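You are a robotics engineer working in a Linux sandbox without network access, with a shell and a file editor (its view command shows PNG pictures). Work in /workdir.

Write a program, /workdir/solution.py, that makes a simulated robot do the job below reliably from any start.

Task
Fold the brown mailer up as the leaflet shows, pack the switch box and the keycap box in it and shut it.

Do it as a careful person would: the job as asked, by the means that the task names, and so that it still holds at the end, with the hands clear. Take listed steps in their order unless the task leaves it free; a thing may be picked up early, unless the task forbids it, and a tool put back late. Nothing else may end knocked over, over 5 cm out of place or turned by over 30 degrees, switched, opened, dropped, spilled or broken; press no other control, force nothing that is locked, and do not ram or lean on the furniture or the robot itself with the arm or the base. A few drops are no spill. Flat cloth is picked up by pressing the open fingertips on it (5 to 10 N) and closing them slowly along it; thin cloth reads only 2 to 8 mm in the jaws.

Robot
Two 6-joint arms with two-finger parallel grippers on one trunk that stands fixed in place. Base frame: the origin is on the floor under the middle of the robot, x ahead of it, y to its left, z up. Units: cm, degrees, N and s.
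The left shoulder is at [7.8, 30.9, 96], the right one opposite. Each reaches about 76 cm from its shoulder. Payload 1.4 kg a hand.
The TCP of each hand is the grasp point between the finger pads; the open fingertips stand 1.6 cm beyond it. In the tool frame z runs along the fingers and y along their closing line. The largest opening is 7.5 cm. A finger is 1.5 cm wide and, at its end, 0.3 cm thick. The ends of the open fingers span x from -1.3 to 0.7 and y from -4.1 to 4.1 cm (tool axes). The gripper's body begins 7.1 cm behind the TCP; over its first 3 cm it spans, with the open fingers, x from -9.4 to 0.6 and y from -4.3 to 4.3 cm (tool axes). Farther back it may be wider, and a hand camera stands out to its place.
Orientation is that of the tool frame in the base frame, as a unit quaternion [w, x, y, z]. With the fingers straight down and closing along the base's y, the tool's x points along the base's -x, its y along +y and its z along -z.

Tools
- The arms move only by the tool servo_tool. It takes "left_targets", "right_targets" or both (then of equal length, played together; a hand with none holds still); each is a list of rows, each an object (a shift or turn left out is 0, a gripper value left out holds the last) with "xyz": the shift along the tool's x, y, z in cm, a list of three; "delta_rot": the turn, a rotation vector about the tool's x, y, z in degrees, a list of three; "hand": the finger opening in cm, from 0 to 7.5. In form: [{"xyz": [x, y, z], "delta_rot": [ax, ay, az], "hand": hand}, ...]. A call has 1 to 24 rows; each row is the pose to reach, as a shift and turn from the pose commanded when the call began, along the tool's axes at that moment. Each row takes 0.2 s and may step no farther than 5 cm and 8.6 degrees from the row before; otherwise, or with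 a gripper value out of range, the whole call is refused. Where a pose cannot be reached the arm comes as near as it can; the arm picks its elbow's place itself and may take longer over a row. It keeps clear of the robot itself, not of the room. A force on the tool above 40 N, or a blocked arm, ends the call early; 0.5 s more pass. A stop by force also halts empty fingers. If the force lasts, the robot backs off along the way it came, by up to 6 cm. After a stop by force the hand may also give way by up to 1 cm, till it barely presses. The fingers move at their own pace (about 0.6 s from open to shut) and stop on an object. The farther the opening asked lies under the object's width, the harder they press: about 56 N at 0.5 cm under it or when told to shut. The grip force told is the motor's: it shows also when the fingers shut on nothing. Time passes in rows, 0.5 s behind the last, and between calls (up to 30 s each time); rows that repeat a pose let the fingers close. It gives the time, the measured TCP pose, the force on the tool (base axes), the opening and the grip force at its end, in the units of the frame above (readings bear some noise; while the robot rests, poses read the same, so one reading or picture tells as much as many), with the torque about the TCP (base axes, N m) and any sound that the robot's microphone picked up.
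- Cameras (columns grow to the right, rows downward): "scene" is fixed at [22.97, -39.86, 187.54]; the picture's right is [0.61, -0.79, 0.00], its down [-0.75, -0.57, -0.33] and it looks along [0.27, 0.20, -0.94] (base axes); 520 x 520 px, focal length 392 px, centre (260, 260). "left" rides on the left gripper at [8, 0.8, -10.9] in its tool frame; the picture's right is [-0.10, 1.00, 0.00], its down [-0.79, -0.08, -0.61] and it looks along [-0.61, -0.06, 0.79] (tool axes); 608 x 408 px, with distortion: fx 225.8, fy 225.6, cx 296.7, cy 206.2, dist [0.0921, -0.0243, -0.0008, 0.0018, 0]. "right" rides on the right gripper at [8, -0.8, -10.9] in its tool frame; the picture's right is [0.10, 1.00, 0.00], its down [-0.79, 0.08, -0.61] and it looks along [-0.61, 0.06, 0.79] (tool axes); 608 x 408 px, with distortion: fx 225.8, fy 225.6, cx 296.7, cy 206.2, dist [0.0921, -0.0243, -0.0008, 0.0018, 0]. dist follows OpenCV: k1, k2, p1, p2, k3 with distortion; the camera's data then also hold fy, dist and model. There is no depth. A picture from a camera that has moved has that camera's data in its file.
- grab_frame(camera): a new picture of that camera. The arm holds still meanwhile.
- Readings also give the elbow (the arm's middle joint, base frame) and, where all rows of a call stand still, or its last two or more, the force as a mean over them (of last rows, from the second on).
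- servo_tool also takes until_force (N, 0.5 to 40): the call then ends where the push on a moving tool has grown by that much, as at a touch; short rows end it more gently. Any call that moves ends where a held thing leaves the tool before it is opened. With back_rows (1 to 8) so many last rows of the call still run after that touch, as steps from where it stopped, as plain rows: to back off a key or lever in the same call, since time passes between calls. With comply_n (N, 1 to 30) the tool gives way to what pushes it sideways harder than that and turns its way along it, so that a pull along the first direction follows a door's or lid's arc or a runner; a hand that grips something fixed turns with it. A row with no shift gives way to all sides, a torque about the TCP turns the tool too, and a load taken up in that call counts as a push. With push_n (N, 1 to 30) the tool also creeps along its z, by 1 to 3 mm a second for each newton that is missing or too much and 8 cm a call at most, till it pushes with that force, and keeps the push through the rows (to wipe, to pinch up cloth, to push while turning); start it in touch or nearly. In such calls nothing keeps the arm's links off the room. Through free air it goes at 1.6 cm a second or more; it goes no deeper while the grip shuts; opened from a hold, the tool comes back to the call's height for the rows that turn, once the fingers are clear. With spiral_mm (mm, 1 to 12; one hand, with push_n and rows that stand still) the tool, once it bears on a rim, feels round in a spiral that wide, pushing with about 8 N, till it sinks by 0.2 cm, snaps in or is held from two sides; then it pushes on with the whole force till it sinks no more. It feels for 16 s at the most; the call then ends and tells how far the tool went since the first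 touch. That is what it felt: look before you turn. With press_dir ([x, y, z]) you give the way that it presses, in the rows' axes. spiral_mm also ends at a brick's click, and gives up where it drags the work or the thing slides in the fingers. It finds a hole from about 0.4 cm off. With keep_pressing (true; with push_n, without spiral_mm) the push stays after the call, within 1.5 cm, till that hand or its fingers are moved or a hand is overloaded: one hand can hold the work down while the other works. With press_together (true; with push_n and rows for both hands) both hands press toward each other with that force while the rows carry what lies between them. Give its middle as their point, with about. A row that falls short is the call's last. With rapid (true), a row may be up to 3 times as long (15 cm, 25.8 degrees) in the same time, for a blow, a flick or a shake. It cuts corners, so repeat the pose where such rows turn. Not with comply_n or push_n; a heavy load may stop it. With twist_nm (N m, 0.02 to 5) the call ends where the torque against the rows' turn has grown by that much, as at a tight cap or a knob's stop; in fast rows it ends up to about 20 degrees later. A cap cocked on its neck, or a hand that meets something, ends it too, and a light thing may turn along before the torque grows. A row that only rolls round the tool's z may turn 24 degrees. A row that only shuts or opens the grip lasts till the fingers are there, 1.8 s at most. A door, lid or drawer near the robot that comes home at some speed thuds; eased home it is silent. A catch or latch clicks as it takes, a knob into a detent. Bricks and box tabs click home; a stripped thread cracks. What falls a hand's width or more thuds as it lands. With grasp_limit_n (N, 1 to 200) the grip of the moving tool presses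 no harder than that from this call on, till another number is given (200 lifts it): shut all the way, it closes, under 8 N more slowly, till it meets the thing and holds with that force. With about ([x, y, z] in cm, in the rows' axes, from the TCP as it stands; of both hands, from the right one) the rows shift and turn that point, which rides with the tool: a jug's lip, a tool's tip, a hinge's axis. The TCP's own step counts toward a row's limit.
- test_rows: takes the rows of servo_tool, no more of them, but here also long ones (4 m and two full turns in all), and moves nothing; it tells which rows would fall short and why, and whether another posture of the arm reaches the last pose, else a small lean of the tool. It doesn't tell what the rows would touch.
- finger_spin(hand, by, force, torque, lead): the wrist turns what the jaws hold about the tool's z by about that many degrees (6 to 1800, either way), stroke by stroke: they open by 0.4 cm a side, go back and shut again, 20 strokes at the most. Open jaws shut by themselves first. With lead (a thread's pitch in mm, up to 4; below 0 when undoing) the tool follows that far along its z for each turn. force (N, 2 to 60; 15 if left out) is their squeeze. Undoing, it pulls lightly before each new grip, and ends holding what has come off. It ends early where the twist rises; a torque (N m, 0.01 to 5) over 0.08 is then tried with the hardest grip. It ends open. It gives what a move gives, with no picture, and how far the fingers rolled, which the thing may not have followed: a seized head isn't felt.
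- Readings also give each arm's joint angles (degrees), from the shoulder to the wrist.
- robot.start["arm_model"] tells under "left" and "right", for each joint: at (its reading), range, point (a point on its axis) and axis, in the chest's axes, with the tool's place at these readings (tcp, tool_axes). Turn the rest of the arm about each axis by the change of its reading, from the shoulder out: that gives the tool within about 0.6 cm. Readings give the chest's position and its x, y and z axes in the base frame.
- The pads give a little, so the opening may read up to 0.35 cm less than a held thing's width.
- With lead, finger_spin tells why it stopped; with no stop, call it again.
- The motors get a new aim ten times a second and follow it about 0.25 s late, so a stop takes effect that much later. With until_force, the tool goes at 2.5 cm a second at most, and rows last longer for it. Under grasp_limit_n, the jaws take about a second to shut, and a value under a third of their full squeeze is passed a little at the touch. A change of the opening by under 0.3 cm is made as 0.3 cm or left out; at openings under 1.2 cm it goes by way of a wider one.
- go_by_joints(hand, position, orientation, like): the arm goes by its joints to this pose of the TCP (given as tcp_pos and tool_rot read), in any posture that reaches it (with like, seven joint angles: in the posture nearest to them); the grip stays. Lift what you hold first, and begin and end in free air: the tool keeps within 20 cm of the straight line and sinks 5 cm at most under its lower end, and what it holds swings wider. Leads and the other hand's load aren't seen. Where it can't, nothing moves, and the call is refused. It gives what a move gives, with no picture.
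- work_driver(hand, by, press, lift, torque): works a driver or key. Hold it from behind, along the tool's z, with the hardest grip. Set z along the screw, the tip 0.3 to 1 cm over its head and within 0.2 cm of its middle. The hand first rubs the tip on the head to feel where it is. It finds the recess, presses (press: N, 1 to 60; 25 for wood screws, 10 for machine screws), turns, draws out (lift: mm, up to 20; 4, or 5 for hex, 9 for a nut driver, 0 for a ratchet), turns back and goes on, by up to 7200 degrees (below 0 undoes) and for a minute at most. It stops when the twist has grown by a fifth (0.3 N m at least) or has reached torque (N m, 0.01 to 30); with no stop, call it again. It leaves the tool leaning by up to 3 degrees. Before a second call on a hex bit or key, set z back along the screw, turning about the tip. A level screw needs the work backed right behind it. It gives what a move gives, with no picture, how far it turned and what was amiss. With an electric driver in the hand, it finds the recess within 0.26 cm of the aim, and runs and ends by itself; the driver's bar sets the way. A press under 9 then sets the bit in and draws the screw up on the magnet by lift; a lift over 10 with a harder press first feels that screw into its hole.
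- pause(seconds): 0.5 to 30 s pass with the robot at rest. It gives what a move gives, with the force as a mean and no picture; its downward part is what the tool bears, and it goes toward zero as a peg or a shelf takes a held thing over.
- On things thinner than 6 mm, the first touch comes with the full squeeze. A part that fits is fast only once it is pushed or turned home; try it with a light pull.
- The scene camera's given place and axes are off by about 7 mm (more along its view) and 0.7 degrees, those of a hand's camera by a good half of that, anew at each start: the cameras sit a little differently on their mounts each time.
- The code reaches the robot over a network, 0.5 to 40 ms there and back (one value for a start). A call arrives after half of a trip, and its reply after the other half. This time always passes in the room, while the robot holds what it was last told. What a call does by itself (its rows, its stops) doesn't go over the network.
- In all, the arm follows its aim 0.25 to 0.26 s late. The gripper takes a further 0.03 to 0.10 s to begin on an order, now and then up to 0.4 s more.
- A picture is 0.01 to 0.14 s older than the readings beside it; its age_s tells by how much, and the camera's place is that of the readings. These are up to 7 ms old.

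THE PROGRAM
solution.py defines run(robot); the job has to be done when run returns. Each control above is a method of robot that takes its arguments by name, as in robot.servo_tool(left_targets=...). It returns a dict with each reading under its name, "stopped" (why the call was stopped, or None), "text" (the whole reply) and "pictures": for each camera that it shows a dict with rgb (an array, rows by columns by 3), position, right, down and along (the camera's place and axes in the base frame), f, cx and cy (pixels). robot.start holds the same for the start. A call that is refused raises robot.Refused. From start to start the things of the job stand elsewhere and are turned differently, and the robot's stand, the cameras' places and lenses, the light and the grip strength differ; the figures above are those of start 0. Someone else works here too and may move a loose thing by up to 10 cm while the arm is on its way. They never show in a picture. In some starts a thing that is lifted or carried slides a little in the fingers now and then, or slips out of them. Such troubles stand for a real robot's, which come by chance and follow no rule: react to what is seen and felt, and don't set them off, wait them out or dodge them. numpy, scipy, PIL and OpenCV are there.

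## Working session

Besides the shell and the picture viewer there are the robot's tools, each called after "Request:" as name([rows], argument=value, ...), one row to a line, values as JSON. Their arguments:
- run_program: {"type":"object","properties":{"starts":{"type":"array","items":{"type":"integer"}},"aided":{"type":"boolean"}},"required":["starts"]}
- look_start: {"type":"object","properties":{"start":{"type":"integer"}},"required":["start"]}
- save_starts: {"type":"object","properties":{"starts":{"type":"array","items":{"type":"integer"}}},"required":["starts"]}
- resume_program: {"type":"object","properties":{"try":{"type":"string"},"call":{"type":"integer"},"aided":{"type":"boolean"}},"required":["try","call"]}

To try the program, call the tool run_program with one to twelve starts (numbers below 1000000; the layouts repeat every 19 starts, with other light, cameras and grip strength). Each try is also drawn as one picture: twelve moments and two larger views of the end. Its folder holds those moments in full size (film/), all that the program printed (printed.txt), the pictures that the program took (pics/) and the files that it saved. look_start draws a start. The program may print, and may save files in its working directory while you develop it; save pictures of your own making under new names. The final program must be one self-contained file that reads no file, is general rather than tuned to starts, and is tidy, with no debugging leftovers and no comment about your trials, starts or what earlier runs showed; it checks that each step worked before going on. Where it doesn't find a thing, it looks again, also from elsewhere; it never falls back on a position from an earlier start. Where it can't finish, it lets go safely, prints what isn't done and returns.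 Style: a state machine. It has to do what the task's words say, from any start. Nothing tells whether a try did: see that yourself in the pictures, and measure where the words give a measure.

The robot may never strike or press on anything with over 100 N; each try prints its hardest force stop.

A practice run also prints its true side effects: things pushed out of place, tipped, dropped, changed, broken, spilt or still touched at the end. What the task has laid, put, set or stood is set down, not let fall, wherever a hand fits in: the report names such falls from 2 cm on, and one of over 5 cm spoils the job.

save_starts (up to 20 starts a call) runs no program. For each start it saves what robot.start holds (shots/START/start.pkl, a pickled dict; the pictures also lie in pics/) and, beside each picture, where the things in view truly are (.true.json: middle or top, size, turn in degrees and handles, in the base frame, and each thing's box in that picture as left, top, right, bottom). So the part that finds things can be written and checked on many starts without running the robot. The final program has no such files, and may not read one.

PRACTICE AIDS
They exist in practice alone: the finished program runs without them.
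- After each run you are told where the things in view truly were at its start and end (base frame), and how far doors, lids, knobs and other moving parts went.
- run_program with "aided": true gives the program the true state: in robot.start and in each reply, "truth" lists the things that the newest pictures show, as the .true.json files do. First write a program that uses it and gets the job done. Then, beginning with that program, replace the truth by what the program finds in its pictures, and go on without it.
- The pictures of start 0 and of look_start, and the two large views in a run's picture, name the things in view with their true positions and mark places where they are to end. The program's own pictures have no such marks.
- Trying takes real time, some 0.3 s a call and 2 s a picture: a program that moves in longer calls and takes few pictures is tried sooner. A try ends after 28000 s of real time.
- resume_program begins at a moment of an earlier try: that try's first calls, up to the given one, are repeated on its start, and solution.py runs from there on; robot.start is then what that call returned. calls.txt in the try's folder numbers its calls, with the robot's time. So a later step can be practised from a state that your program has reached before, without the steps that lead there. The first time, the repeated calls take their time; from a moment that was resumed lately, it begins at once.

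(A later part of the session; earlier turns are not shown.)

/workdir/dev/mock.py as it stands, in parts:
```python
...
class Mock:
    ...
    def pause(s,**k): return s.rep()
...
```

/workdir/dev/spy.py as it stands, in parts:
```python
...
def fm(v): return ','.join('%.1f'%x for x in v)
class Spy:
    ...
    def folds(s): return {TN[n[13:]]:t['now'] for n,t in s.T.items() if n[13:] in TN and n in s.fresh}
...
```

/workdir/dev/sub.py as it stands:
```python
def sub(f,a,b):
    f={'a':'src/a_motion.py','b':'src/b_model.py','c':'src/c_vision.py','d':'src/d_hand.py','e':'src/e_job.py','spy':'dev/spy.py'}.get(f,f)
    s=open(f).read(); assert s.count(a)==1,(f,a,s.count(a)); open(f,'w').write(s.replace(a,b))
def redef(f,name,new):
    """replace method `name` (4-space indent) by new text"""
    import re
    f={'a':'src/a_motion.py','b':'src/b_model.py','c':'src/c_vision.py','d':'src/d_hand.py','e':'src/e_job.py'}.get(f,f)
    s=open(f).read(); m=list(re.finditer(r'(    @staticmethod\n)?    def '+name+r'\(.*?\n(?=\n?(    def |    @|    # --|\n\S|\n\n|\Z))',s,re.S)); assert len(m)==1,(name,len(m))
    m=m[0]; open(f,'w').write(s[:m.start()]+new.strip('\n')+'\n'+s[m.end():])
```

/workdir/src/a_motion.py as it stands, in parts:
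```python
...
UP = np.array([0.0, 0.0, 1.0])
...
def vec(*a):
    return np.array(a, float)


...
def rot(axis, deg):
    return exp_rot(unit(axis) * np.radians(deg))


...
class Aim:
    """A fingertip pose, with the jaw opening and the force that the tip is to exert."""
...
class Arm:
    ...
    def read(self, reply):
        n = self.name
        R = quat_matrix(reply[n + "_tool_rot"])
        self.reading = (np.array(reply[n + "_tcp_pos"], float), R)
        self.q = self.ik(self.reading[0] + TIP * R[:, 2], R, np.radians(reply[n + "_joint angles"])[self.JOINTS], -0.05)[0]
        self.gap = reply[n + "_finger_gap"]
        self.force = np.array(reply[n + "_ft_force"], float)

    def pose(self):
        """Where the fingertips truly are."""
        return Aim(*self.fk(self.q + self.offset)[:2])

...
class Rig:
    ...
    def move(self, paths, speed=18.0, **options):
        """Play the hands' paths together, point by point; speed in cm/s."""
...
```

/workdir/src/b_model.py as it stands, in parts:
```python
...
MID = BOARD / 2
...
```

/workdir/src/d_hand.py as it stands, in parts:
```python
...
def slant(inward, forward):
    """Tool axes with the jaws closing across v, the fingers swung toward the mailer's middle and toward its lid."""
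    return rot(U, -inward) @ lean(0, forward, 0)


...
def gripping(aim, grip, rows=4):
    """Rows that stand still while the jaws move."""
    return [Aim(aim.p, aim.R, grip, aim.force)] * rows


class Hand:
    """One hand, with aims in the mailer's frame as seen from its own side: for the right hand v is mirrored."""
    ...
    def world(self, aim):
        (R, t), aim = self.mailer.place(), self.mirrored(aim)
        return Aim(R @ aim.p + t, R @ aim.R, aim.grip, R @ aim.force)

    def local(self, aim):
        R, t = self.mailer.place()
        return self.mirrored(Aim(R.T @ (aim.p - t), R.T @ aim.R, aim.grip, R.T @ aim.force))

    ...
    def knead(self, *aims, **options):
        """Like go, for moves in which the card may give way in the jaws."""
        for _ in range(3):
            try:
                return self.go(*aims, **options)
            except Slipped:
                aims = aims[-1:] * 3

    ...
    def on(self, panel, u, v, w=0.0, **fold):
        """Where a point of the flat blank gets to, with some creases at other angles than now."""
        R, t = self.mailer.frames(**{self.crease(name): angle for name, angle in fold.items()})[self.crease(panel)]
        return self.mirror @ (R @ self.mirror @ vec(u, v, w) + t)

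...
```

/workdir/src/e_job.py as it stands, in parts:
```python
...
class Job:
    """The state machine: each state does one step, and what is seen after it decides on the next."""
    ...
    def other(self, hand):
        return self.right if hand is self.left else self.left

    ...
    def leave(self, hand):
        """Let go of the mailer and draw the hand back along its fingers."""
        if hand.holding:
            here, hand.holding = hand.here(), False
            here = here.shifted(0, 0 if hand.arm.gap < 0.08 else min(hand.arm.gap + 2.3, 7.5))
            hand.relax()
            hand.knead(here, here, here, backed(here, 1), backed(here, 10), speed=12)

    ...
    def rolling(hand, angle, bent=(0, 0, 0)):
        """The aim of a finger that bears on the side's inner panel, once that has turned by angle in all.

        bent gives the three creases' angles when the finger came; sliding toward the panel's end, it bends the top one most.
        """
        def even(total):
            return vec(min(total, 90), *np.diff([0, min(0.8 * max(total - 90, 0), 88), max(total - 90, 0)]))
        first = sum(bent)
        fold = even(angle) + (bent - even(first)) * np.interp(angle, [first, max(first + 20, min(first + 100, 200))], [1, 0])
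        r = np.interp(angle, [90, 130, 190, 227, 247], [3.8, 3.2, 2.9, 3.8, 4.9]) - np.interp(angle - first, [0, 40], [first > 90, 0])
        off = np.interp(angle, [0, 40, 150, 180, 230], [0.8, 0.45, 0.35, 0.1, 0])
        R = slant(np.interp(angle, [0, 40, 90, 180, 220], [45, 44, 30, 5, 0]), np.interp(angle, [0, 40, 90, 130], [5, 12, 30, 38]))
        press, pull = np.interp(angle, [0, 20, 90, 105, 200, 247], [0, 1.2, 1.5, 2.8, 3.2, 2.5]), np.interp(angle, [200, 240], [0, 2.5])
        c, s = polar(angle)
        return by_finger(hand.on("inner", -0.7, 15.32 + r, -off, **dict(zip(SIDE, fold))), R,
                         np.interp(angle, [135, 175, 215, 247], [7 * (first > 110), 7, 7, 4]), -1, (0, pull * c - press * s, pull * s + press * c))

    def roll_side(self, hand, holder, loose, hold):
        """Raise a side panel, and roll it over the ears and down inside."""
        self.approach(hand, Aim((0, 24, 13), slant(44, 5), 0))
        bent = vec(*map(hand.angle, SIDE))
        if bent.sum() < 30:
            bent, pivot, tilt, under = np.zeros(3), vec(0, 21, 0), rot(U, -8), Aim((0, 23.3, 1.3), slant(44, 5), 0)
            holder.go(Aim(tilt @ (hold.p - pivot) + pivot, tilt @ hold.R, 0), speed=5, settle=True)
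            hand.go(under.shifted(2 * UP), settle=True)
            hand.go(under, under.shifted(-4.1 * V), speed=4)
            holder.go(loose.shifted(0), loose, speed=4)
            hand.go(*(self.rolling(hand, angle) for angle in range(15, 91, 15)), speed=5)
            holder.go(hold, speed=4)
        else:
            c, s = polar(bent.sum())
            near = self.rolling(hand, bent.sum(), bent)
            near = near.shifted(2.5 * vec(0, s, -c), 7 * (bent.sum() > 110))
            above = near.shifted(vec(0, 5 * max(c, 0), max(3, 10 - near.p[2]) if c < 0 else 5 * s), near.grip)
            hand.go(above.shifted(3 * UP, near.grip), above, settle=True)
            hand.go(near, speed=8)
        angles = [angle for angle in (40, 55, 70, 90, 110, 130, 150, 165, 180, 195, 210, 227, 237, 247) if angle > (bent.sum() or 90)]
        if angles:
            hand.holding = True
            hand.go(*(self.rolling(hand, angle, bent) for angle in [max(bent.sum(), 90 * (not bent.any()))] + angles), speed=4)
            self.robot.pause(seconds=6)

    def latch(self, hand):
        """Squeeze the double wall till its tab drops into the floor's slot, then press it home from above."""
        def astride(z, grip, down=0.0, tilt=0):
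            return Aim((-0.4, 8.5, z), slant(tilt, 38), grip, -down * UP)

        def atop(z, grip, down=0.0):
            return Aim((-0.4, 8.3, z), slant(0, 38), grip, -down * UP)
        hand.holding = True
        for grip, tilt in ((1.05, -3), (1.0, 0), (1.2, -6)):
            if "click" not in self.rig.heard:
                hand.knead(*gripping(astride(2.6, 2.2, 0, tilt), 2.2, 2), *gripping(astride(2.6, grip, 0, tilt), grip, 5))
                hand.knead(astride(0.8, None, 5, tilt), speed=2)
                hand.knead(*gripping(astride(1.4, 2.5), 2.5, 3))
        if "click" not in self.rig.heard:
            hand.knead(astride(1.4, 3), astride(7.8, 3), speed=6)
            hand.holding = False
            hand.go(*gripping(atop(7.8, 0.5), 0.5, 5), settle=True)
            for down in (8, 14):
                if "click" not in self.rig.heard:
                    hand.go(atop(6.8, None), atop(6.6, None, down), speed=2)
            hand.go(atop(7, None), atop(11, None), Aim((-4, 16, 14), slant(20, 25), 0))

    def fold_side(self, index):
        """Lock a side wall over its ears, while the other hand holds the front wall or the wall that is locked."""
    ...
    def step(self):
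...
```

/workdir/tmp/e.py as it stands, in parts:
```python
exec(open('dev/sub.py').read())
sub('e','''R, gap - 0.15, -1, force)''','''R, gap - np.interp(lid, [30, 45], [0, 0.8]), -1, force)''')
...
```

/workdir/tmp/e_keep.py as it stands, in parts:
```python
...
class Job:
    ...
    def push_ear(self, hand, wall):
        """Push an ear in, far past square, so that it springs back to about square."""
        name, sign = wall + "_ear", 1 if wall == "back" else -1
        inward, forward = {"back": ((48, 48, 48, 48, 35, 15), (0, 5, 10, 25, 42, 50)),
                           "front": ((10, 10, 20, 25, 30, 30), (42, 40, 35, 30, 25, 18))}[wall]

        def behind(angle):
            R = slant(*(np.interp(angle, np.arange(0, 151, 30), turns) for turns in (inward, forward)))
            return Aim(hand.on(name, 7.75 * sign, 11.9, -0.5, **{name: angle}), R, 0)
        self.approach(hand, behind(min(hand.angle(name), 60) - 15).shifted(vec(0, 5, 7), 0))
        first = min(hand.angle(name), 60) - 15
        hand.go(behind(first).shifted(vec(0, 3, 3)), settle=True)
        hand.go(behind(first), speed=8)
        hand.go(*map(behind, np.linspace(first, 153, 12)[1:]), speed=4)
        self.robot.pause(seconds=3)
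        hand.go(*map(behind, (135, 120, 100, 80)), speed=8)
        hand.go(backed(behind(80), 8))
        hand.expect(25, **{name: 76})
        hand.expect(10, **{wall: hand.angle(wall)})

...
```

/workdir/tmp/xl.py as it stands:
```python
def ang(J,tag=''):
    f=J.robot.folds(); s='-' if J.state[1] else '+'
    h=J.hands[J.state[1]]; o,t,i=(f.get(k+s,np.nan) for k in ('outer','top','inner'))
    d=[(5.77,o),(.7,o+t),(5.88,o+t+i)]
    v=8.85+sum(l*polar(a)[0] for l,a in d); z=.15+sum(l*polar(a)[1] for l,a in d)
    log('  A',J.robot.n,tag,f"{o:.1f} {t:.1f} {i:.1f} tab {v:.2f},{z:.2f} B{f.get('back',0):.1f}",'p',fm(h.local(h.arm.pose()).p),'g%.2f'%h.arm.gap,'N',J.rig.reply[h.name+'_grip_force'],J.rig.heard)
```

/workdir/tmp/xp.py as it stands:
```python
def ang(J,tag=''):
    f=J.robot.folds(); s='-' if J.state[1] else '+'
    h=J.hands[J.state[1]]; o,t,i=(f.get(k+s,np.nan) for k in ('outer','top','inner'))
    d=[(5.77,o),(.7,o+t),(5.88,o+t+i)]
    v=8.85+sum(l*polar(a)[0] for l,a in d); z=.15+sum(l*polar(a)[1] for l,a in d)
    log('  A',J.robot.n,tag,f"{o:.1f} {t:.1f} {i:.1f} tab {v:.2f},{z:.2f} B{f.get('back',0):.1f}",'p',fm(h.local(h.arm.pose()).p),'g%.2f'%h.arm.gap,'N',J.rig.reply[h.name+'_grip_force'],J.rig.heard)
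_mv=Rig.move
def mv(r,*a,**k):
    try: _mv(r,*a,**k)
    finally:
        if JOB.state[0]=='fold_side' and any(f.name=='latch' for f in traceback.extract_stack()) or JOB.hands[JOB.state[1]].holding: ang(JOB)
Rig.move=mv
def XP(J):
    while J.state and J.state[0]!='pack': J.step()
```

```bash
cd /workdir && cat $(ls -d runs/* | tail -1)/log.txt | cut -c1-150
```

```text
== fold_side 1 call 193 t350 M46.8,1.1,1 B=68 be+=92 be-=88 F=92 fe+=100 fe-=72
  look 200 r q0.94 d-0.1,-0.1,-0.3 fe-80/72 be-95/88
  A 209  88.5 76.2 85.7 tab 6.35,0.56 B83.5 p -0.7,7.9,1.7 g4.03 N 1.4 
  A 211  90.1 68.0 111.9 tab 8.19,0.30 B83.4 p -0.7,8.0,2.4 g0.99 N 1.4 
  A 212  90.1 67.8 112.2 tab 8.20,0.30 B83.4 p -0.5,8.0,1.5 g0.99 N 2.9 
  A 213  89.2 67.1 101.7 tab 7.07,0.45 B83.4 p -0.2,7.9,1.5 g2.51 N 0.6 
  A 214  89.9 68.4 109.8 tab 8.01,0.30 B83.4 p -0.3,8.1,2.7 g1.03 N 0.9 
  A 215  90.0 69.0 110.7 tab 8.17,0.29 B83.4 p -0.4,8.1,1.2 g0.99 N 2.0 
  A 216  89.4 67.4 104.9 tab 7.42,0.38 B83.3 p -0.3,8.2,1.4 g2.51 N 0.0 
  A 217  90.2 65.1 114.5 tab 8.17,0.33 B83.3 p -0.4,8.1,2.7 g1.22 N 0.7 
  A 218  90.4 64.7 115.1 tab 8.20,0.33 B83.3 p -0.2,7.9,1.4 g1.06 N 6.1 
  A 219  89.2 64.1 104.2 tab 7.03,0.49 B83.3 p -0.1,7.8,1.5 g2.47 N 0.5 
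  A 220  54.1 41.9 68.6 tab 6.49,7.08 B83.2 p -0.5,8.2,7.8 g2.96 N 0.1 
  A 221  51.3 41.6 68.4 tab 6.85,7.24 B83.2 p -0.4,8.1,7.9 g0.53 N 0.0 
  A 222  51.2 41.6 68.4 tab 6.87,7.24 B83.2 p -0.3,8.3,7.8 g0.53 N 0.1 
  A 223  49.0 45.3 74.6 tab 6.81,6.33 B83.3 p -0.5,8.3,6.5 g0.53 N 0.1 
  A 224  48.5 45.3 74.9 tab 6.86,6.32 B83.6 p -0.8,8.4,6.3 g0.53 N 0.5 
  A 225  nan 41.6 68.3 tab nan,nan B83.8 p -4.0,15.9,14.0 g0.00 N 40.0 
== fold_side 1 call 225 t426 M46.5,1.6,1 B=84 be+=92 F=92 fe+=99 fe-=88 i-=68 w+=-24
  look 232 r q0.92 d-0.1,-0.3,-0.3 fe-81/88 be-97/88
  A 235  50.0 42.1 79.2 tab 6.72,6.16 B85.9 p 4.0,7.4,6.2 g3.99 N 0.1 
  A 237  51.0 41.0 80.2 tab 6.63,6.13 B86.0 p 3.2,7.3,6.5 g1.06 N 0.1 
  A 238  51.0 41.0 80.2 tab 6.63,6.13 B86.0 p 4.2,6.7,6.2 g1.06 N 0.0 
  A 239  51.2 40.9 80.3 tab 6.61,6.12 B86.0 p 4.2,6.8,6.5 g2.47 N 0.0 
  A 240  51.2 40.9 80.3 tab 6.61,6.12 B86.0 p 3.2,7.1,6.5 g0.91 N 0.0 
  A 241  51.2 40.9 80.2 tab 6.61,6.13 B86.0 p 4.6,6.5,6.1 g0.91 N 0.1 
  A 242  51.3 40.8 80.3 tab 6.60,6.13 B86.0 p 4.2,6.9,6.5 g2.51 N 0.2 
  A 243  51.3 40.8 80.2 tab 6.61,6.14 B86.0 p 2.7,7.4,6.5 g1.18 N 0.0 
  A 244  51.4 40.9 80.2 tab 6.59,6.13 B86.0 p 4.2,6.9,6.2 g1.18 N 0.0 
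  A 245  51.5 40.7 80.3 tab 6.59,6.13 B86.0 p 4.0,6.7,6.5 g2.47 N 0.1 
  A 246  39.9 40.9 67.9 tab 8.36,7.60 B84.0 p -0.1,8.9,7.8 g2.96 N 0.0 
  A 247  25.7 40.8 64.2 tab 10.49,7.75 B84.0 p -0.3,9.6,7.7 g0.61 N 12.8 
  A 248  29.7 41.0 63.6 tab 9.99,7.88 B84.0 p -0.3,9.2,7.9 g0.65 N 13.8 
  A 249  33.0 41.2 63.5 tab 9.53,7.92 B84.0 p -0.3,8.7,8.0 g0.65 N 15.0 
  call 250 ['stopped in row 1 (right hand): the held thing left the tool; the commanded pose is now the measured one']
  A 250  42.5 43.1 68.7 tab 7.86,7.30 B83.9 p -0.6,7.4,7.8 g0.38 N 0.0 
  SAY 250 fold_side: stopped in row 1 (right hand): the held thing left the tool; the commanded pose is now the measured one
== recover call 250 t474 M46.9,2.1,1 B=84 be+=92 be-=82 F=91 fe+=99 fe-=87 i-=69 o-=42
FAIL 251 IndexError tuple index out of range ['recover:1644', 'clear_hands:1639', 'withdraw:1634', 'leave:928', 'knead:808', 'go:802', 'travel:797', '
```

```bash
cd /workdir && cat tmp/xl.py - > tmp/xp.py <<'E'
_go=Hand.go
def go(h,*aims,**k):
    if len(aims)>=6 and h is JOB.hands[JOB.state[1]] and traceback.extract_stack()[-2].name=='roll_side':
        for a in aims:
            _go(h,a,**k); ang(JOB,'be%.0f e'%JOB.robot.folds().get('back_ear'+'+-'[JOB.state[1]],0)+fm(h.local(h.arm.pose()).p-a.p))
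    else:
        _go(h,*aims,**k)
        if 'latch' in [f.name for f in traceback.extract_stack()]: ang(JOB)
Hand.go=go
def XP(J):
    J.step()
E
dev/mk 0 "" runs/095_start16/st182.st tmp/xp.py
```

```text
(no output)
```

Request:
resume_program(try="095_start16", call=182, aided=true)

```text
start 16: the program ran to its end; ended at 387 s after 40 calls; force stops 0; side effects: mailer front is still touched; picture: runs/099_start16/film.png
truly, at the start (base frame, cm): brown mailer middle [45.0, -4.2, 74.1], turned -90.0 degrees; switch box middle [34.4, 26.3, 74.8], turned 19.0 degrees; brown mailer inside top [45.4, -4.2, 74.3], turned -90.0 degrees; keycap box middle [31.9, -25.0, 74.8], turned 150.0 degrees; brown mailer left front ear middle [37.0, 6.5, 74.1], turned to -0.0 degrees (shut 90.0, open 0.0); brown mailer right front ear middle [37.1, -14.9, 74.1], turned to -0.0 degrees (shut 90.0, open 0.0); brown mailer front wall middle [36.9, -4.2, 74.1], turned to 0.0 degrees (shut 90.0, open 0.0); brown mailer left outer wall middle [44.9, 7.6, 74.1], turned to -0.0 degrees (shut 90.0, open 0.0); brown mailer left wall top middle [44.9, 10.8, 74.1], turned to -0.0 degrees (shut 90.0, open 0.0); brown mailer left inner wall middle [44.8, 14.0, 74.1], turned to -0.0 degrees (shut 90.0, open 0.0); brown mailer right outer wall middle [45.0, -15.9, 74.1], turned to -0.0 degrees (shut 90.0, open 0.0); brown mailer right wall top middle [45.0, -19.1, 74.1], turned to -0.0 degrees (shut 90.0, open 0.0); brown mailer right inner wall middle [45.1, -22.3, 74.1], turned to -0.0 degrees (shut 90.0, open 0.0); brown mailer left back ear middle [52.8, 6.6, 74.1], turned to 0.0 degrees (shut 90.0, open 0.0); brown mailer right back ear middle [52.9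, -14.8, 74.1], turned to 0.0 degrees (shut 90.0, open 0.0); brown mailer back wall middle [53.0, -4.1, 74.1], turned to -0.0 degrees (shut 90.0, open 0.0)
truly, at the end (base frame, cm): brown mailer middle [46.4, 0.6, 74.1], turned -88.0 degrees; switch box middle [34.4, 26.3, 74.8], turned 19.0 degrees; brown mailer inside top [46.8, 0.6, 74.3], turned -88.0 degrees; keycap box middle [31.9, -25.0, 74.8], turned 150.0 degrees; brown mailer right outer wall middle [46.8, -8.2, 77.1], turned to 89.6 degrees (shut 90.0, open 0.0); brown mailer right inner wall middle [46.8, -7.5, 77.3], turned to 99.5 degrees (shut 90.0, open 0.0); brown mailer right front ear middle [43.9, -8.0, 76.9], turned to 89.5 degrees (shut 90.0, open 0.0); brown mailer right wall top middle [46.8, -7.9, 80.0], turned to 79.7 degrees (shut 90.0, open 0.0); brown mailer right back ear middle [49.8, -7.8, 77.0], turned to 89.4 degrees (shut 90.0, open 0.0); brown mailer left front ear middle [43.1, 9.6, 76.9], turned to 72.1 degrees (shut 90.0, open 0.0); brown mailer front wall middle [41.3, 0.4, 77.0], turned to 91.2 degrees (shut 90.0, open 0.0); brown mailer left back ear middle [49.0, 9.3, 77.0], turned to 88.3 degrees (shut 90.0, open 0.0); brown mailer left outer wall middle [45.9, 12.3, 74.2], turned to 0.8 degrees (shut 90.0, open 0.0); brown mailer back wall middle [51.6, 0.8, 77.1], turned to 88.4 degrees (shut 90.0, open 0.0); brown mailer right lid wing middle [52.2, -9.0, 85.0], turned to 1.0 degrees (shut 90.0, open 0.0); brown mailer left wall top middle [45.8, 15.6, 74.2], turned to 1.2 degrees (shut 90.0, open 0.0)
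truly, parts that move: brown mailer left front ear turns from 90 (shut) to 0 (open) degrees: -0 at the start, -12.1 to 122.9 on the way, 72.1 at the end; brown mailer right front ear turns from 90 (shut) to 0 (open) degrees: -0 at the start, -10.1 to 126 on the way, 89.5 at the end; brown mailer front wall turns from 90 (shut) to 0 (open) degrees: 0 at the start, 0 to 141.3 on the way, 91.2 at the end; brown mailer left outer wall turns from 90 (shut) to 0 (open) degrees: -0 at the start, -0 to 4.3 on the way, 0.8 at the end; brown mailer left wall top turns from 90 (shut) to 0 (open) degrees: -0 at the start, -0 to 1.7 on the way, 1.2 at the end; brown mailer left inner wall turns from 90 (shut) to 0 (open) degrees: -0 at the start, -0 to 1.4 on the way, 1.3 at the end; brown mailer right outer wall turns from 90 (shut) to 0 (open) degrees: -0 at the start, -0 to 90.4 on the way, 89.6 at the end; brown mailer right wall top turns from 90 (shut) to 0 (open) degrees: -0 at the start, -0 to 87.5 on the way, 79.7 at the end
```

```bash
cd /workdir && cat $(ls -d runs/* | tail -1)/log.txt | cut -c1-150
```

```text
== fold_side 1 call 182 t330 M46.6,0.9,1 B=68 be+=88 be-=82 F=91 fe+=72 fe-=74
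  look 189 r q0.93 d0.0,-0.6,-0.3 fe+89/72! fe-93/74! be-70/82!
  A 198 be82 e0.4,0.3,0.1 11.6 7.7 7.1 tab 20.43,4.16 B83.1 p -0.3,19.3,2.1 g0.00 N 36.5 
  A 199 be82 e0.3,0.1,0.1 22.5 9.6 8.6 tab 19.23,6.56 B83.0 p -0.4,18.2,4.8 g0.00 N 36.9 
  A 200 be82 e0.3,-0.1,0.2 36.5 9.5 8.5 tab 17.39,8.87 B83.0 p -0.4,16.5,7.2 g0.00 N 37.3 
  A 201 be82 e0.2,-0.0,0.3 51.6 8.7 7.7 tab 14.98,10.73 B83.0 p -0.5,14.5,9.0 g0.00 N 37.1 
  A 202 be85 e0.1,-0.3,0.4 68.2 8.1 7.2 tab 11.82,12.03 B82.3 p -0.6,11.8,10.3 g0.00 N 36.9 
  A 203 be88 e-0.0,-0.5,0.3 84.7 7.4 6.5 tab 8.48,12.41 B82.1 p -0.7,8.9,10.8 g0.00 N 37.1 
  A 205 be88 e-0.0,-0.5,0.3 85.1 6.9 6.1 tab 8.49,12.42 B82.1 p -0.7,8.9,10.7 g0.00 N 36.9 
  A 206 be90 e-0.2,-0.7,0.2 90.4 12.8 10.6 tab 6.28,11.98 B0.0 p -0.9,7.3,10.3 g0.00 N 37.3 
  A 207 be90 e-0.2,-0.1,-0.3 90.4 26.9 13.1 tab 4.68,11.02 B0.0 p -0.9,6.7,9.0 g0.00 N 36.6 
  A 208 be90 e-0.3,-0.6,-0.0 90.4 50.1 12.7 tab 3.02,9.02 B0.0 p -1.0,6.6,8.1 g2.59 N 0.1 
  A 209 be89 e-0.4,-0.7,-0.1 88.3 69.4 11.4 tab 2.60,7.29 B0.0 p -1.1,7.3,6.9 g5.21 N 0.2 
  A 210 be88 e-0.5,-0.4,-0.2 84.5 87.5 12.2 tab 2.85,5.56 B82.1 p -1.2,8.3,5.9 g7.02 N 0.4 
  A 211 be88 e-0.4,-0.2,-0.2 85.4 81.1 34.9 tab 3.16,3.92 B82.2 p -1.1,8.5,5.0 g7.02 N 0.1 
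  A 212 be89 e-0.4,0.1,-0.4 87.1 80.5 52.8 tab 3.98,2.25 B82.5 p -1.1,8.7,4.0 g7.02 N 0.8 
  A 213 be89 e-0.4,0.0,-0.6 87.9 78.4 70.3 tab 5.14,1.17 B82.6 p -1.1,8.4,2.7 g5.92 N 0.3 
  A 214 be89 e-0.5,0.1,-0.5 88.2 77.4 77.9 tab 5.73,0.83 B82.6 p -1.2,8.2,1.9 g4.94 N 1.2 
  A 215 be89 e-0.3,-0.0,-0.1 88.4 76.5 83.2 tab 6.14,0.64 B82.6 p -1.0,8.1,1.4 g4.04 N 0.4 
  A 217  90.3 70.0 109.3 tab 8.12,0.28 B82.5 p -0.7,8.4,2.4 g1.06 N 1.5 
  A 218  90.1 78.3 101.8 tab 8.17,0.18 B82.5 p -0.4,8.3,0.8 g1.06 N 0.8 
  A 219  89.6 79.4 99.8 tab 8.08,0.17 B82.6 p -0.3,8.6,1.1 g2.46 N 0.0 
  A 220  89.7 79.4 100.5 tab 8.15,0.17 B82.5 p -0.2,8.5,2.5 g0.97 N 2.8 
  call 221 ['heard: click']
  A 221  89.7 80.3 99.9 tab 8.18,0.16 B87.2 p -0.6,8.4,0.7 g0.94 N 2.1 heard: click
  A 222  89.6 79.7 99.5 tab 8.08,0.17 B88.4 p -0.4,8.6,1.3 g2.44 N 0.0 heard: click
END 222 M46.4,0.6,2 B=88 be+=88 be-=89 F=91 fe+=72 fe-=90 i-=100 o-=90 swi 34.4,26.3,74.8 key 31.9,-25.0,74.8
```

```bash
cd /workdir && for s in "8 222 262" "4 219 250" "2 226 256"; do set -- $s; echo "start $1"; dev/tr 095_start$1 $2 $3 | grep -E "latch|roll_side:1335" | sed -E 's/M[0-9.,-]+ ?//; s/latch:134//; s/roll_side:1335/R/' | cut -c1-80; done; grep -h click runs/095_start{8,4,2}/log.txt
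```

```text
start 8
227 R r(-0.7,8.3,1.5) e(0,0.3,0.2) g4.04 i-=69 o-=89 t-=93
228 6 r(-0.6,8.4,1.6) e(-0.2,-0.1,-0.3) g0.94 i-=108 t-=72
229 6 r(-0.5,8.4,1.7) e(-0.1,-0.1,-0.2) g0.94 
230 8 r(-0.5,8.3,0.9) e(-0.1,-0.2,0.4) g0.96 i-=101 t-=80
231 9 r(-0.3,8.5,1.1) e(0.1,0,0.1) g2.44 
232 6 r(-0.3,8.4,2.1) e(0.1,-0.1,0.2) g1.06 
233 8 r(-0.4,8.2,0.8) e(0,-0.3,0.3) g1.06 B=88 i-=98 t-=81
234 9 r(-0.4,8.6,1.1) e(0,0.1,0.1) g2.46 
248 R l(-0.4,8.6,1.5) e(0.3,0.6,0.2) g4.04 t1 i+=76 o+=89 t+=88
249 6 l(-0.5,8.5,1.7) e(-0.1,0,-0.2) g0.98 t1 i+=109 t+=70
250 8 l(-0.3,8.5,0.7) e(0.1,0,0.2) g0.98 t1 i+=101 t+=79
251 9 l(-0.2,8.9,0.9) e(0.2,0.4,-0.1) g2.48 t1
252 6 l(-0.2,8.5,2.0) e(0.2,0,0.1) g1.08 
253 8 l(-0.4,8.5,0.7) e(0,0,0.2) g1.08 
254 9 l(-0.3,8.9,0.9) e(0.1,0.4,-0.1) g2.48 
255 6 l(-0.2,8.5,2.1) e(0.2,0,0.2) g0.92 
256 8 l(-0.2,8.7,2.1) e(0.2,0.2,1.6) g0.86 
257 8 l(-0.3,8.6,1.8) e(0.1,0.1,1.3) g0.84 
258 9 l(-0.4,8.7,1.0) e(0,0.2,0) g2.44 
259 6 l(-0.3,8.5,1.8) e(0.1,0,-0.1) g1.06 
260 8 l(-0.4,8.6,0.6) e(0,0.1,0.1) g1.06 i+=99
261 9 l(-0.3,8.9,0.9) e(0.1,0.4,-0.1) g2.46 
start 4
223 R r(-0.8,8.3,1.3) e(-0.1,0.3,0) g4.03 i-=71 o-=89 t-=92
224 6 r(-0.8,7.9,1.5) e(-0.4,-0.6,-0.4) g2.11 i-=84 t-=83
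225 6 r(-0.7,8.5,1.6) e(-0.3,0,-0.3) g0.98 i-=107 t-=73
226 6 r(-0.6,8.6,1.7) e(-0.2,0.1,-0.2) g0.96 
227 8 r(-0.5,8.5,0.6) e(-0.1,0,0.1) g0.96 i-=101 t-=79
228 9 r(-0.3,8.7,0.9) e(0.1,0.2,-0.1) g2.47 
229 6 r(-0.1,8.5,2.1) e(0.3,0,0.2) g1.08 
230 8 r(-0.6,8.5,0.5) e(-0.2,0,0) g1.08 B=88 i-=97 t-=82
231 9 r(-0.3,9.1,1.0) e(0.1,0.6,0) g2.47 
244 R l(-0.5,8.3,1.5) e(0.2,0.2,0.2) g4.03 i+=62 o+=89 t+=98
245 6 l(-0.5,8.0,1.6) e(-0.1,-0.5,-0.3) g2.14 t1 i+=82 t+=84
246 6 l(-0.4,8.5,1.7) e(0,0,-0.2) g0.94 i+=110 t+=70
247 6 l(-0.5,8.4,1.8) e(-0.1,-0.1,-0.1) g0.91 t1
248 8 l(-0.5,8.4,0.8) e(-0.1,-0.1,0.3) g0.96 F=88 i+=98 t+=82
249 9 l(-0.5,8.6,0.9) e(-0.1,0.1,-0.1) g2.54 
start 2
230 R r(-0.7,8.3,1.5) e(0,0.3,0.2) g4.04 be-=89 i-=85 o-=88 t-=76
231 6 r(-0.7,8.4,1.6) e(-0.3,-0.1,-0.3) g1.03 i-=109 t-=70
232 8 r(-0.5,8.3,0.8) e(-0.1,-0.2,0.3) g0.99 i-=105 t-=74
233 9 r(-0.4,8.6,0.9) e(0,0.1,-0.1) g2.48 
234 6 r(-0.3,8.4,2.0) e(0.1,-0.1,0.1) g1.08 
235 8 r(-0.3,8.4,0.5) e(0.1,-0.1,0) g1.09 i-=99 t-=80
236 9 r(-0.3,8.8,1.1) e(0.1,0.3,0.1) g2.48 B=88
251 R l(-0.5,8.5,1.7) e(0.2,0.4,0.4) g4.03 be+=89 fe+=89 i+=65 o+=89 t+=96
252 6 l(-0.4,8.4,1.8) e(0,-0.1,-0.1) g1.07 i+=108 t+=70
253 6 l(-0.4,8.5,1.8) e(0,0,-0.1) g1.25 
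254 6 l(-0.5,8.5,1.8) e(-0.1,0,-0.1) g0.96 t+=72
255 8 l(-0.1,8.5,0.9) e(0.3,0,0.4) g0.97 i+=100 t+=80
256 9 l(-0.2,8.7,1.1) e(0.2,0.2,0.1) g2.47 F=89
  call 233 ['heard: click']
  SAY 261 fold_side: the side wall's tab doesn't click in
  call 313 ['heard: click']
  call 230 ['heard: click']
  call 248 ['heard: click']
  call 235 ['heard: click']
  call 255 ['heard: click']
```

```bash
cd /workdir && cat > tmp/ed.py <<'E'
exec(open('dev/sub.py').read())
sub('e',"[90, 130, 190, 227, 247], [3.8, 3.2, 2.9, 3.8, 4.9])","[90, 130, 190, 227, 247], [3.8, 3.2, 2.6, 3.1, 4.0])")
sub('e',"np.interp(angle, [200, 240], [0, 2.5])","np.interp(angle, [200, 240], [0, 1])")
sub('e','hand.on("inner", -0.7, 15.32 + r','hand.on("inner", 0.3, 15.32 + r')
sub('e',"return Aim((-0.4, 8.5, z), slant(tilt, 38), grip, -down * UP)","return Aim((0.8, 8.5, z), slant(tilt, 38), grip, -down * UP)")
sub('e',"((1.05, -3), (1.0, 0), (1.2, -6))","((1.0, 0), (1.05, 0), (1.0, 2))")
sub('e',"            self.robot.pause(seconds=6)\n\n    def latch","            self.robot.pause(seconds=3)\n\n    def latch")
E
python3 tmp/ed.py; cat tmp/xl.py - > tmp/xp.py <<'E'
_go=Hand.go
def go(h,*aims,**k):
    _go(h,*aims,**k)
    if h.holding and h is JOB.hands[JOB.state[1]] or 'latch' in [f.name for f in traceback.extract_stack()]: ang(JOB)
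Hand.go=go
def XP(J):
    J.step()
E
dev/mk 0 "" runs/095_start0/st193.st tmp/xp.py
```

```text
(no output)
```

Request:
resume_program(try="095_start0", call=193, aided=true)

```text
start 0: the program ran to its end; ended at 415 s after 31 calls; force stops 0; side effects: mailer front is still touched; picture: runs/100_start0/film.png
truly, at the start (base frame, cm): brown mailer middle [44.0, -6.3, 74.1], turned -85.0 degrees; switch box middle [48.4, 21.3, 74.8], turned -147.0 degrees; brown mailer inside top [44.4, -6.3, 74.3], turned -85.0 degrees; keycap box middle [46.2, -34.2, 74.8], turned 161.0 degrees; screen spray middle [39.0, 40.6, 79.5], turned -90.0 degrees; air blower middle [38.5, 47.3, 79.8], turned -90.0 degrees; red lens brush middle [38.0, 53.8, 78.8], turned -90.0 degrees; putty pot middle [47.5, 43.3, 76.9], turned -90.0 degrees; lens fluid bottle middle [48.0, 50.3, 77.4], turned -90.0 degrees; swab tube middle [47.0, 55.6, 78.5], turned -90.0 degrees; folded teal t-shirt middle [51.4, -57.6, 76.9], turned -89.0 degrees; folded black t-shirt middle [53.1, -57.1, 74.9], turned -91.0 degrees; cleaning caddy middle [48.3, 47.8, 75.2], turned -90.0 degrees; brown mailer left inner wall middle [42.3, 11.7, 74.1], turned to -0.0 degrees (shut 90.0, open 0.0); brown mailer right inner wall middle [45.7, -24.4, 74.1], turned to -0.0 degrees (shut 90.0, open 0.0); brown mailer left wall top middle [42.6, 8.6, 74.1], turned to -0.0 degrees (shut 90.0, open 0.0)
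truly, at the end (base frame, cm): brown mailer middle [46.5, 1.2, 74.1], turned -89.0 degrees; switch box middle [47.9, 31.9, 74.8], turned -176.0 degrees; brown mailer inside top [46.9, 1.2, 74.3], turned -89.0 degrees; keycap box middle [46.2, -34.2, 74.8], turned 161.0 degrees; brown mailer left front ear middle [43.5, 9.3, 76.8], turned to 99.4 degrees (shut 90.0, open 0.0); brown mailer front wall middle [41.5, 1.1, 77.0], turned to 91.6 degrees (shut 90.0, open 0.0); brown mailer left back ear middle [49.6, 9.7, 77.1], turned to 91.6 degrees (shut 90.0, open 0.0); brown mailer left outer wall middle [46.3, 13.0, 74.2], turned to 0.8 degrees (shut 90.0, open 0.0); brown mailer left wall top middle [46.3, 16.2, 74.2], turned to 1.2 degrees (shut 90.0, open 0.0); brown mailer back wall middle [52.0, 1.3, 77.1], turned to 83.8 degrees (shut 90.0, open 0.0); brown mailer right wall top middle [46.7, -11.3, 79.0], turned to 41.4 degrees (shut 90.0, open 0.0); brown mailer right inner wall middle [46.7, -8.7, 80.3], turned to 66.5 degrees (shut 90.0, open 0.0); brown mailer right lid wing middle [52.9, -8.5, 84.9], turned to 1.0 degrees (shut 90.0, open 0.0); brown mailer right front ear middle [43.8, -7.4, 76.8], turned to 87.5 degrees (shut 90.0, open 0.0); brown mailer lid middle [52.8, 1.3, 84.9], turned to 0.9 degrees (shut 90.0, open 0.0); brown mailer left inner wall middle [46.2, 19.3, 74.4], turned to 1.2 degrees (shut 90.0, open 0.0)
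truly, parts that move: brown mailer left inner wall turns from 90 (shut) to 0 (open) degrees: -0 at the start, -0 to 1.4 on the way, 1.2 at the end; brown mailer right inner wall turns from 90 (shut) to 0 (open) degrees: -0 at the start, -0 to 111.7 on the way, 66.5 at the end; brown mailer left wall top turns from 90 (shut) to 0 (open) degrees: -0 at the start, -0 to 1.2 on the way, 1.2 at the end; brown mailer left front ear turns from 90 (shut) to 0 (open) degrees: 99.5 at the start, 99.4 to 99.5 on the way, 99.4 at the end; brown mailer front wall turns from 90 (shut) to 0 (open) degrees: 91.5 at the start, 82.2 to 92.7 on the way, 91.6 at the end; brown mailer left outer wall turns from 90 (shut) to 0 (open) degrees: 0.5 at the start, 0.5 to 4.2 on the way, 0.8 at the end; brown mailer left back ear turns from 90 (shut) to 0 (open) degrees: 91.6 at the start, 91.6 to 91.6 on the way, 91.6 at the end; brown mailer right front ear turns from 90 (shut) to 0 (open) degrees: 71.7 at the start, 71.6 to 89.5 on the way, 87.5 at the end
```

```bash
cd /workdir && cat $(ls -d runs/* | tail -1)/log.txt | cut -c1-150
```

```text
== fold_side 1 call 193 t350 M46.8,1.1,1 B=68 be+=92 be-=88 F=92 fe+=100 fe-=72
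  look 200 r q0.98 d-0.1,-0.2,-0.4 be-95/88
  A 209  88.6 75.7 88.1 tab 6.54,0.50 B83.5 p 0.3,8.4,2.4 g4.07 N 0.7 
  A 211  89.9 69.4 109.8 tab 8.11,0.29 B83.5 p 0.6,8.2,2.6 g0.99 N 3.0 
  A 212  90.0 68.8 110.9 tab 8.17,0.29 B83.5 p 0.6,8.2,0.7 g0.95 N 1.8 
  A 213  89.8 68.0 108.9 tab 7.88,0.31 B83.5 p 0.7,8.6,1.2 g2.47 N 0.9 
  A 214  89.9 68.0 110.3 tab 8.03,0.31 B83.5 p 0.9,8.2,2.6 g1.10 N 0.9 
  A 215  90.0 68.7 110.6 tab 8.13,0.29 B83.5 p 0.3,8.2,0.7 g1.06 N 0.2 
  A 216  89.9 68.4 109.3 tab 7.96,0.30 B83.5 p 0.5,8.7,1.0 g2.51 N 0.1 
  A 217  90.0 67.1 111.7 tab 8.08,0.31 B83.4 p 0.5,8.2,2.4 g1.03 N 2.3 
  A 218  89.9 69.4 109.3 tab 8.06,0.29 B83.4 p 0.2,8.1,0.7 g1.06 N 8.6 
  A 219  89.3 66.9 103.5 tab 7.23,0.42 B83.4 p 0.5,7.9,1.4 g2.47 N 0.3 
  A 220  55.4 42.1 67.1 tab 6.37,7.15 B83.3 p 0.7,8.4,7.9 g2.96 N 0.1 
  A 221  51.1 41.4 66.5 tab 6.95,7.45 B83.3 p -0.3,8.3,7.9 g0.53 N 0.1 
  A 222  49.3 46.2 73.7 tab 6.77,6.32 B83.4 p -0.6,8.3,6.5 g0.53 N 0.1 
  A 223  50.0 46.1 73.9 tab 6.69,6.29 B83.6 p -0.9,8.2,6.3 g0.53 N 0.0 
  A 224  nan 41.4 66.5 tab nan,nan B83.8 p -4.1,16.0,14.0 g0.00 N 39.4 
END 224 M46.5,1.2,1 B=84 be+=92 F=92 fe+=99 fe-=88 i-=66 w+=-24 swi 47.9,31.9,74.8 key 46.2,-34.2,74.8
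```

```bash
cd /workdir && cat tmp/xl.py - > tmp/xp.py <<'E'
def latch(self, hand):
    def wall(z, grip, down=0.0, tilt=0, out=0):
        return Aim((0.8, 8.5, z), slant(tilt, 38), grip, -down * UP+out*V)
    hand.holding = True
    ang(self,'rolled')
    def reopen(tilt=0): hand.knead(*gripping(wall(3, 1.9,0,tilt), 1.9, 4))
    for out in (-3,3):
        reopen(); hand.knead(*gripping(wall(3, 1.05), 1.05, 5)); ang(self,f'out{out}')
        hand.knead(wall(3,None,0,0,out),wall(0.9, None, 4,0,out), speed=2); ang(self,' drag')
        if self.rig.heard: return
    for tilt in (0,-4):
      for N in (8,):
        reopen(tilt)
        try: self.rig.move({hand.name:[hand.world(a) for a in gripping(wall(3,0,0,tilt),0,8)]},grasp_limit_n=N)
        except Slipped: pass
        ang(self,f'tilt{tilt} N{N}')
        for z,down in ((2.6,4),(2.2,8),(1.8,12),(1.4,16),(1,20)):
            hand.knead(wall(z, None, down,tilt), speed=2); ang(self,f' d{down}')
            if self.rig.heard or hand.local(hand.arm.pose()).p[2]<0.9: break
        hand.knead(wall(1.5,None,0,tilt))
        if self.rig.heard: return
    reopen(); ang(self,'open')
Job.latch=latch
def XP(J):
    J.fold_side(1)
E
dev/mk 0 "" runs/095_start0/st193.st tmp/xp.py
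```

```text
(no output)
```

Request:
resume_program(try="095_start0", call=193, aided=true)

```text
start 0: the program ran to its end; ended at 423 s after 39 calls; force stops 0; side effects: mailer front is still touched; mailer right inner is still touched; picture: runs/101_start0/film.png
truly, at the start (base frame, cm): brown mailer middle [44.0, -6.3, 74.1], turned -85.0 degrees; switch box middle [48.4, 21.3, 74.8], turned -147.0 degrees; brown mailer inside top [44.4, -6.3, 74.3], turned -85.0 degrees; keycap box middle [46.2, -34.2, 74.8], turned 161.0 degrees; screen spray middle [39.0, 40.6, 79.5], turned -90.0 degrees; air blower middle [38.5, 47.3, 79.8], turned -90.0 degrees; red lens brush middle [38.0, 53.8, 78.8], turned -90.0 degrees; putty pot middle [47.5, 43.3, 76.9], turned -90.0 degrees; lens fluid bottle middle [48.0, 50.3, 77.4], turned -90.0 degrees; swab tube middle [47.0, 55.6, 78.5], turned -90.0 degrees; folded teal t-shirt middle [51.4, -57.6, 76.9], turned -89.0 degrees; folded black t-shirt middle [53.1, -57.1, 74.9], turned -91.0 degrees; cleaning caddy middle [48.3, 47.8, 75.2], turned -90.0 degrees; brown mailer left inner wall middle [42.3, 11.7, 74.1], turned to -0.0 degrees (shut 90.0, open 0.0); brown mailer right inner wall middle [45.7, -24.4, 74.1], turned to -0.0 degrees (shut 90.0, open 0.0); brown mailer left wall top middle [42.6, 8.6, 74.1], turned to -0.0 degrees (shut 90.0, open 0.0)
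truly, at the end (base frame, cm): brown mailer middle [46.5, 1.4, 74.2], turned -89.0 degrees; switch box middle [47.9, 31.9, 74.8], turned -176.0 degrees; keycap box middle [46.2, -34.2, 74.8], turned 161.0 degrees; brown mailer right inner wall middle [46.6, -6.2, 77.6], turned to 102.9 degrees (shut 90.0, open 0.0); brown mailer right outer wall middle [46.7, -7.5, 77.1], turned to 89.0 degrees (shut 90.0, open 0.0); brown mailer right wall top middle [46.7, -7.2, 80.1], turned to 62.6 degrees (shut 90.0, open 0.0); brown mailer right front ear middle [43.8, -7.2, 76.8], turned to 89.4 degrees (shut 90.0, open 0.0); brown mailer right back ear middle [49.9, -7.1, 77.2], turned to 89.3 degrees (shut 90.0, open 0.0); brown mailer left front ear middle [43.5, 9.4, 76.8], turned to 99.4 degrees (shut 90.0, open 0.0); brown mailer front wall middle [41.4, 1.3, 77.0], turned to 91.5 degrees (shut 90.0, open 0.0); brown mailer left back ear middle [49.6, 9.9, 77.2], turned to 91.6 degrees (shut 90.0, open 0.0); brown mailer left outer wall middle [46.3, 13.1, 74.2], turned to 0.8 degrees (shut 90.0, open 0.0); brown mailer right lid wing middle [53.0, -8.3, 84.9], turned to 1.0 degrees (shut 90.0, open 0.0); brown mailer back wall middle [52.0, 1.5, 77.0], turned to 83.0 degrees (shut 90.0, open 0.0); brown mailer lid middle [52.9, 1.5, 84.9], turned to 0.9 degrees (shut 90.0, open 0.0); brown mailer left inner wall middle [46.2, 19.5, 74.4], turned to 1.2 degrees (shut 90.0, open 0.0)
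truly, parts that move: brown mailer left inner wall turns from 90 (shut) to 0 (open) degrees: -0 at the start, -0 to 1.4 on the way, 1.2 at the end; brown mailer right inner wall turns from 90 (shut) to 0 (open) degrees: -0 at the start, -0 to 116.7 on the way, 102.9 at the end; brown mailer left wall top turns from 90 (shut) to 0 (open) degrees: -0 at the start, -0 to 0.7 on the way, 0.7 at the end; brown mailer left front ear turns from 90 (shut) to 0 (open) degrees: 99.5 at the start, 99.4 to 99.5 on the way, 99.4 at the end; brown mailer front wall turns from 90 (shut) to 0 (open) degrees: 91.5 at the start, 82.5 to 92.7 on the way, 91.5 at the end; brown mailer left outer wall turns from 90 (shut) to 0 (open) degrees: 0.5 at the start, 0.5 to 4.1 on the way, 0.8 at the end; brown mailer left back ear turns from 90 (shut) to 0 (open) degrees: 91.6 at the start, 91.6 to 91.6 on the way, 91.6 at the end; brown mailer right front ear turns from 90 (shut) to 0 (open) degrees: 71.7 at the start, 71.6 to 90 on the way, 89.4 at the end
```

```bash
cd /workdir && cat $(ls -d runs/* | tail -1)/log.txt | cut -c1-150
```

```text
  look 200 r q0.94 d-0.1,-0.1,-0.3 be-95/88
  A 210 rolled 88.6 76.1 86.5 tab 6.42,0.54 B83.2 p 0.4,8.3,2.5 g4.03 N 0.7 
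  A 212 out-3 89.8 69.6 108.4 tab 7.99,0.29 B83.2 p 0.4,8.3,2.8 g1.06 N 1.9 
  A 213  drag 89.9 69.3 109.3 tab 8.05,0.29 B83.2 p 0.5,7.7,1.0 g1.03 N 1.9 
  A 215 out3 89.9 67.5 110.0 tab 7.95,0.32 B83.2 p 0.7,8.1,2.9 g1.06 N 1.0 
  A 216  drag 90.0 68.4 111.6 tab 8.20,0.30 B83.2 p 0.5,8.4,0.7 g1.10 N 1.4 
  A 218 tilt0 N8 90.1 66.3 113.6 tab 8.20,0.32 B83.1 p 0.7,8.3,2.9 g0.91 N 5.1 
  A 219  d4 90.1 66.6 113.3 tab 8.20,0.32 B83.1 p 0.6,8.2,2.6 g0.91 N 5.4 
  A 220  d8 90.1 67.3 112.6 tab 8.19,0.31 B83.1 p 0.5,8.3,2.3 g0.95 N 6.0 
  A 221  d12 90.1 67.7 112.3 tab 8.20,0.30 B83.1 p 0.3,8.3,1.2 g0.95 N 4.8 
  A 222  d16 90.1 67.8 112.2 tab 8.20,0.30 B83.1 p -0.0,8.3,0.4 g0.95 N 6.0 
  A 225 tilt-4 N8 90.4 63.4 116.3 tab 8.19,0.35 B83.0 p 0.8,8.2,3.2 g0.91 N 24.9 
  A 226  d4 90.4 63.1 116.7 tab 8.20,0.35 B83.0 p 0.8,8.1,2.9 g0.91 N 25.2 
  A 227  d8 90.4 63.1 116.6 tab 8.19,0.35 B83.0 p 0.6,8.1,2.8 g0.91 N 24.1 
  A 228  d12 90.4 63.2 116.5 tab 8.19,0.35 B83.0 p 0.6,8.1,2.6 g0.91 N 23.5 
  A 229  d16 90.4 63.6 116.1 tab 8.19,0.35 B83.0 p 0.4,8.0,2.5 g0.91 N 23.9 
  A 230  d20 90.4 64.3 115.5 tab 8.20,0.34 B83.0 p 0.0,8.4,1.7 g0.91 N 23.7 
  A 232 open 89.0 62.6 102.9 tab 6.76,0.59 B83.0 p 1.1,7.9,3.1 g1.94 N 0.1 
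END 232 M46.5,1.4,1 B=83 be+=92 be-=89 F=92 fe+=99 fe-=89 i-=103 o-=89 swi 47.9,31.9,74.8 key 46.2,-34.2,74.8
```

```bash
cd /workdir && cat tmp/xl.py - > tmp/xp.py <<'E'
def latch(self, hand):
    def wall(z, grip, down=0.0, tilt=0, out=0):
        return Aim((0.8, 8.5, z), slant(tilt, 38), grip, -down * UP+out*V)
    hand.holding = True
    holder=self.other(hand)
    ang(self,'rolled')
    def cycle(g):
        hand.knead(*gripping(wall(3, 1.9), 1.9, 4),*gripping(wall(3, g), g, 5)); ang(self,g)
        hand.knead(wall(0.9, None, 4), speed=2); ang(self,' drag')
    cycle(1.0)
    self.leave(holder); ang(self,'left')
    def behind(angle, out=0.0):
        R = slant(62, 30)
        return Aim(vec(5.15, 7.3 + out, MID) + rot(V, -angle) @ vec(18.8, 0, -MID) + 3 * R[:, 2] - 0.65 * R[:, 0], R, 0)
    holder.go(Aim((-4,17,16),slant(45,20),0),behind(90, 10), behind(70, 7))
    holder.go(behind(70), behind(85), behind(100), speed=8); ang(self,'pushed')
    for g in (1.0,1.05,1.0):
        if not self.rig.heard: cycle(g)
    hand.knead(*gripping(wall(3, 2.5), 2.5, 4)); ang(self,'open')
Job.latch=latch
def XP(J):
    J.fold_side(1)
E
dev/mk 0 "" runs/095_start0/st193.st tmp/xp.py
```

```text
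(no output)
```

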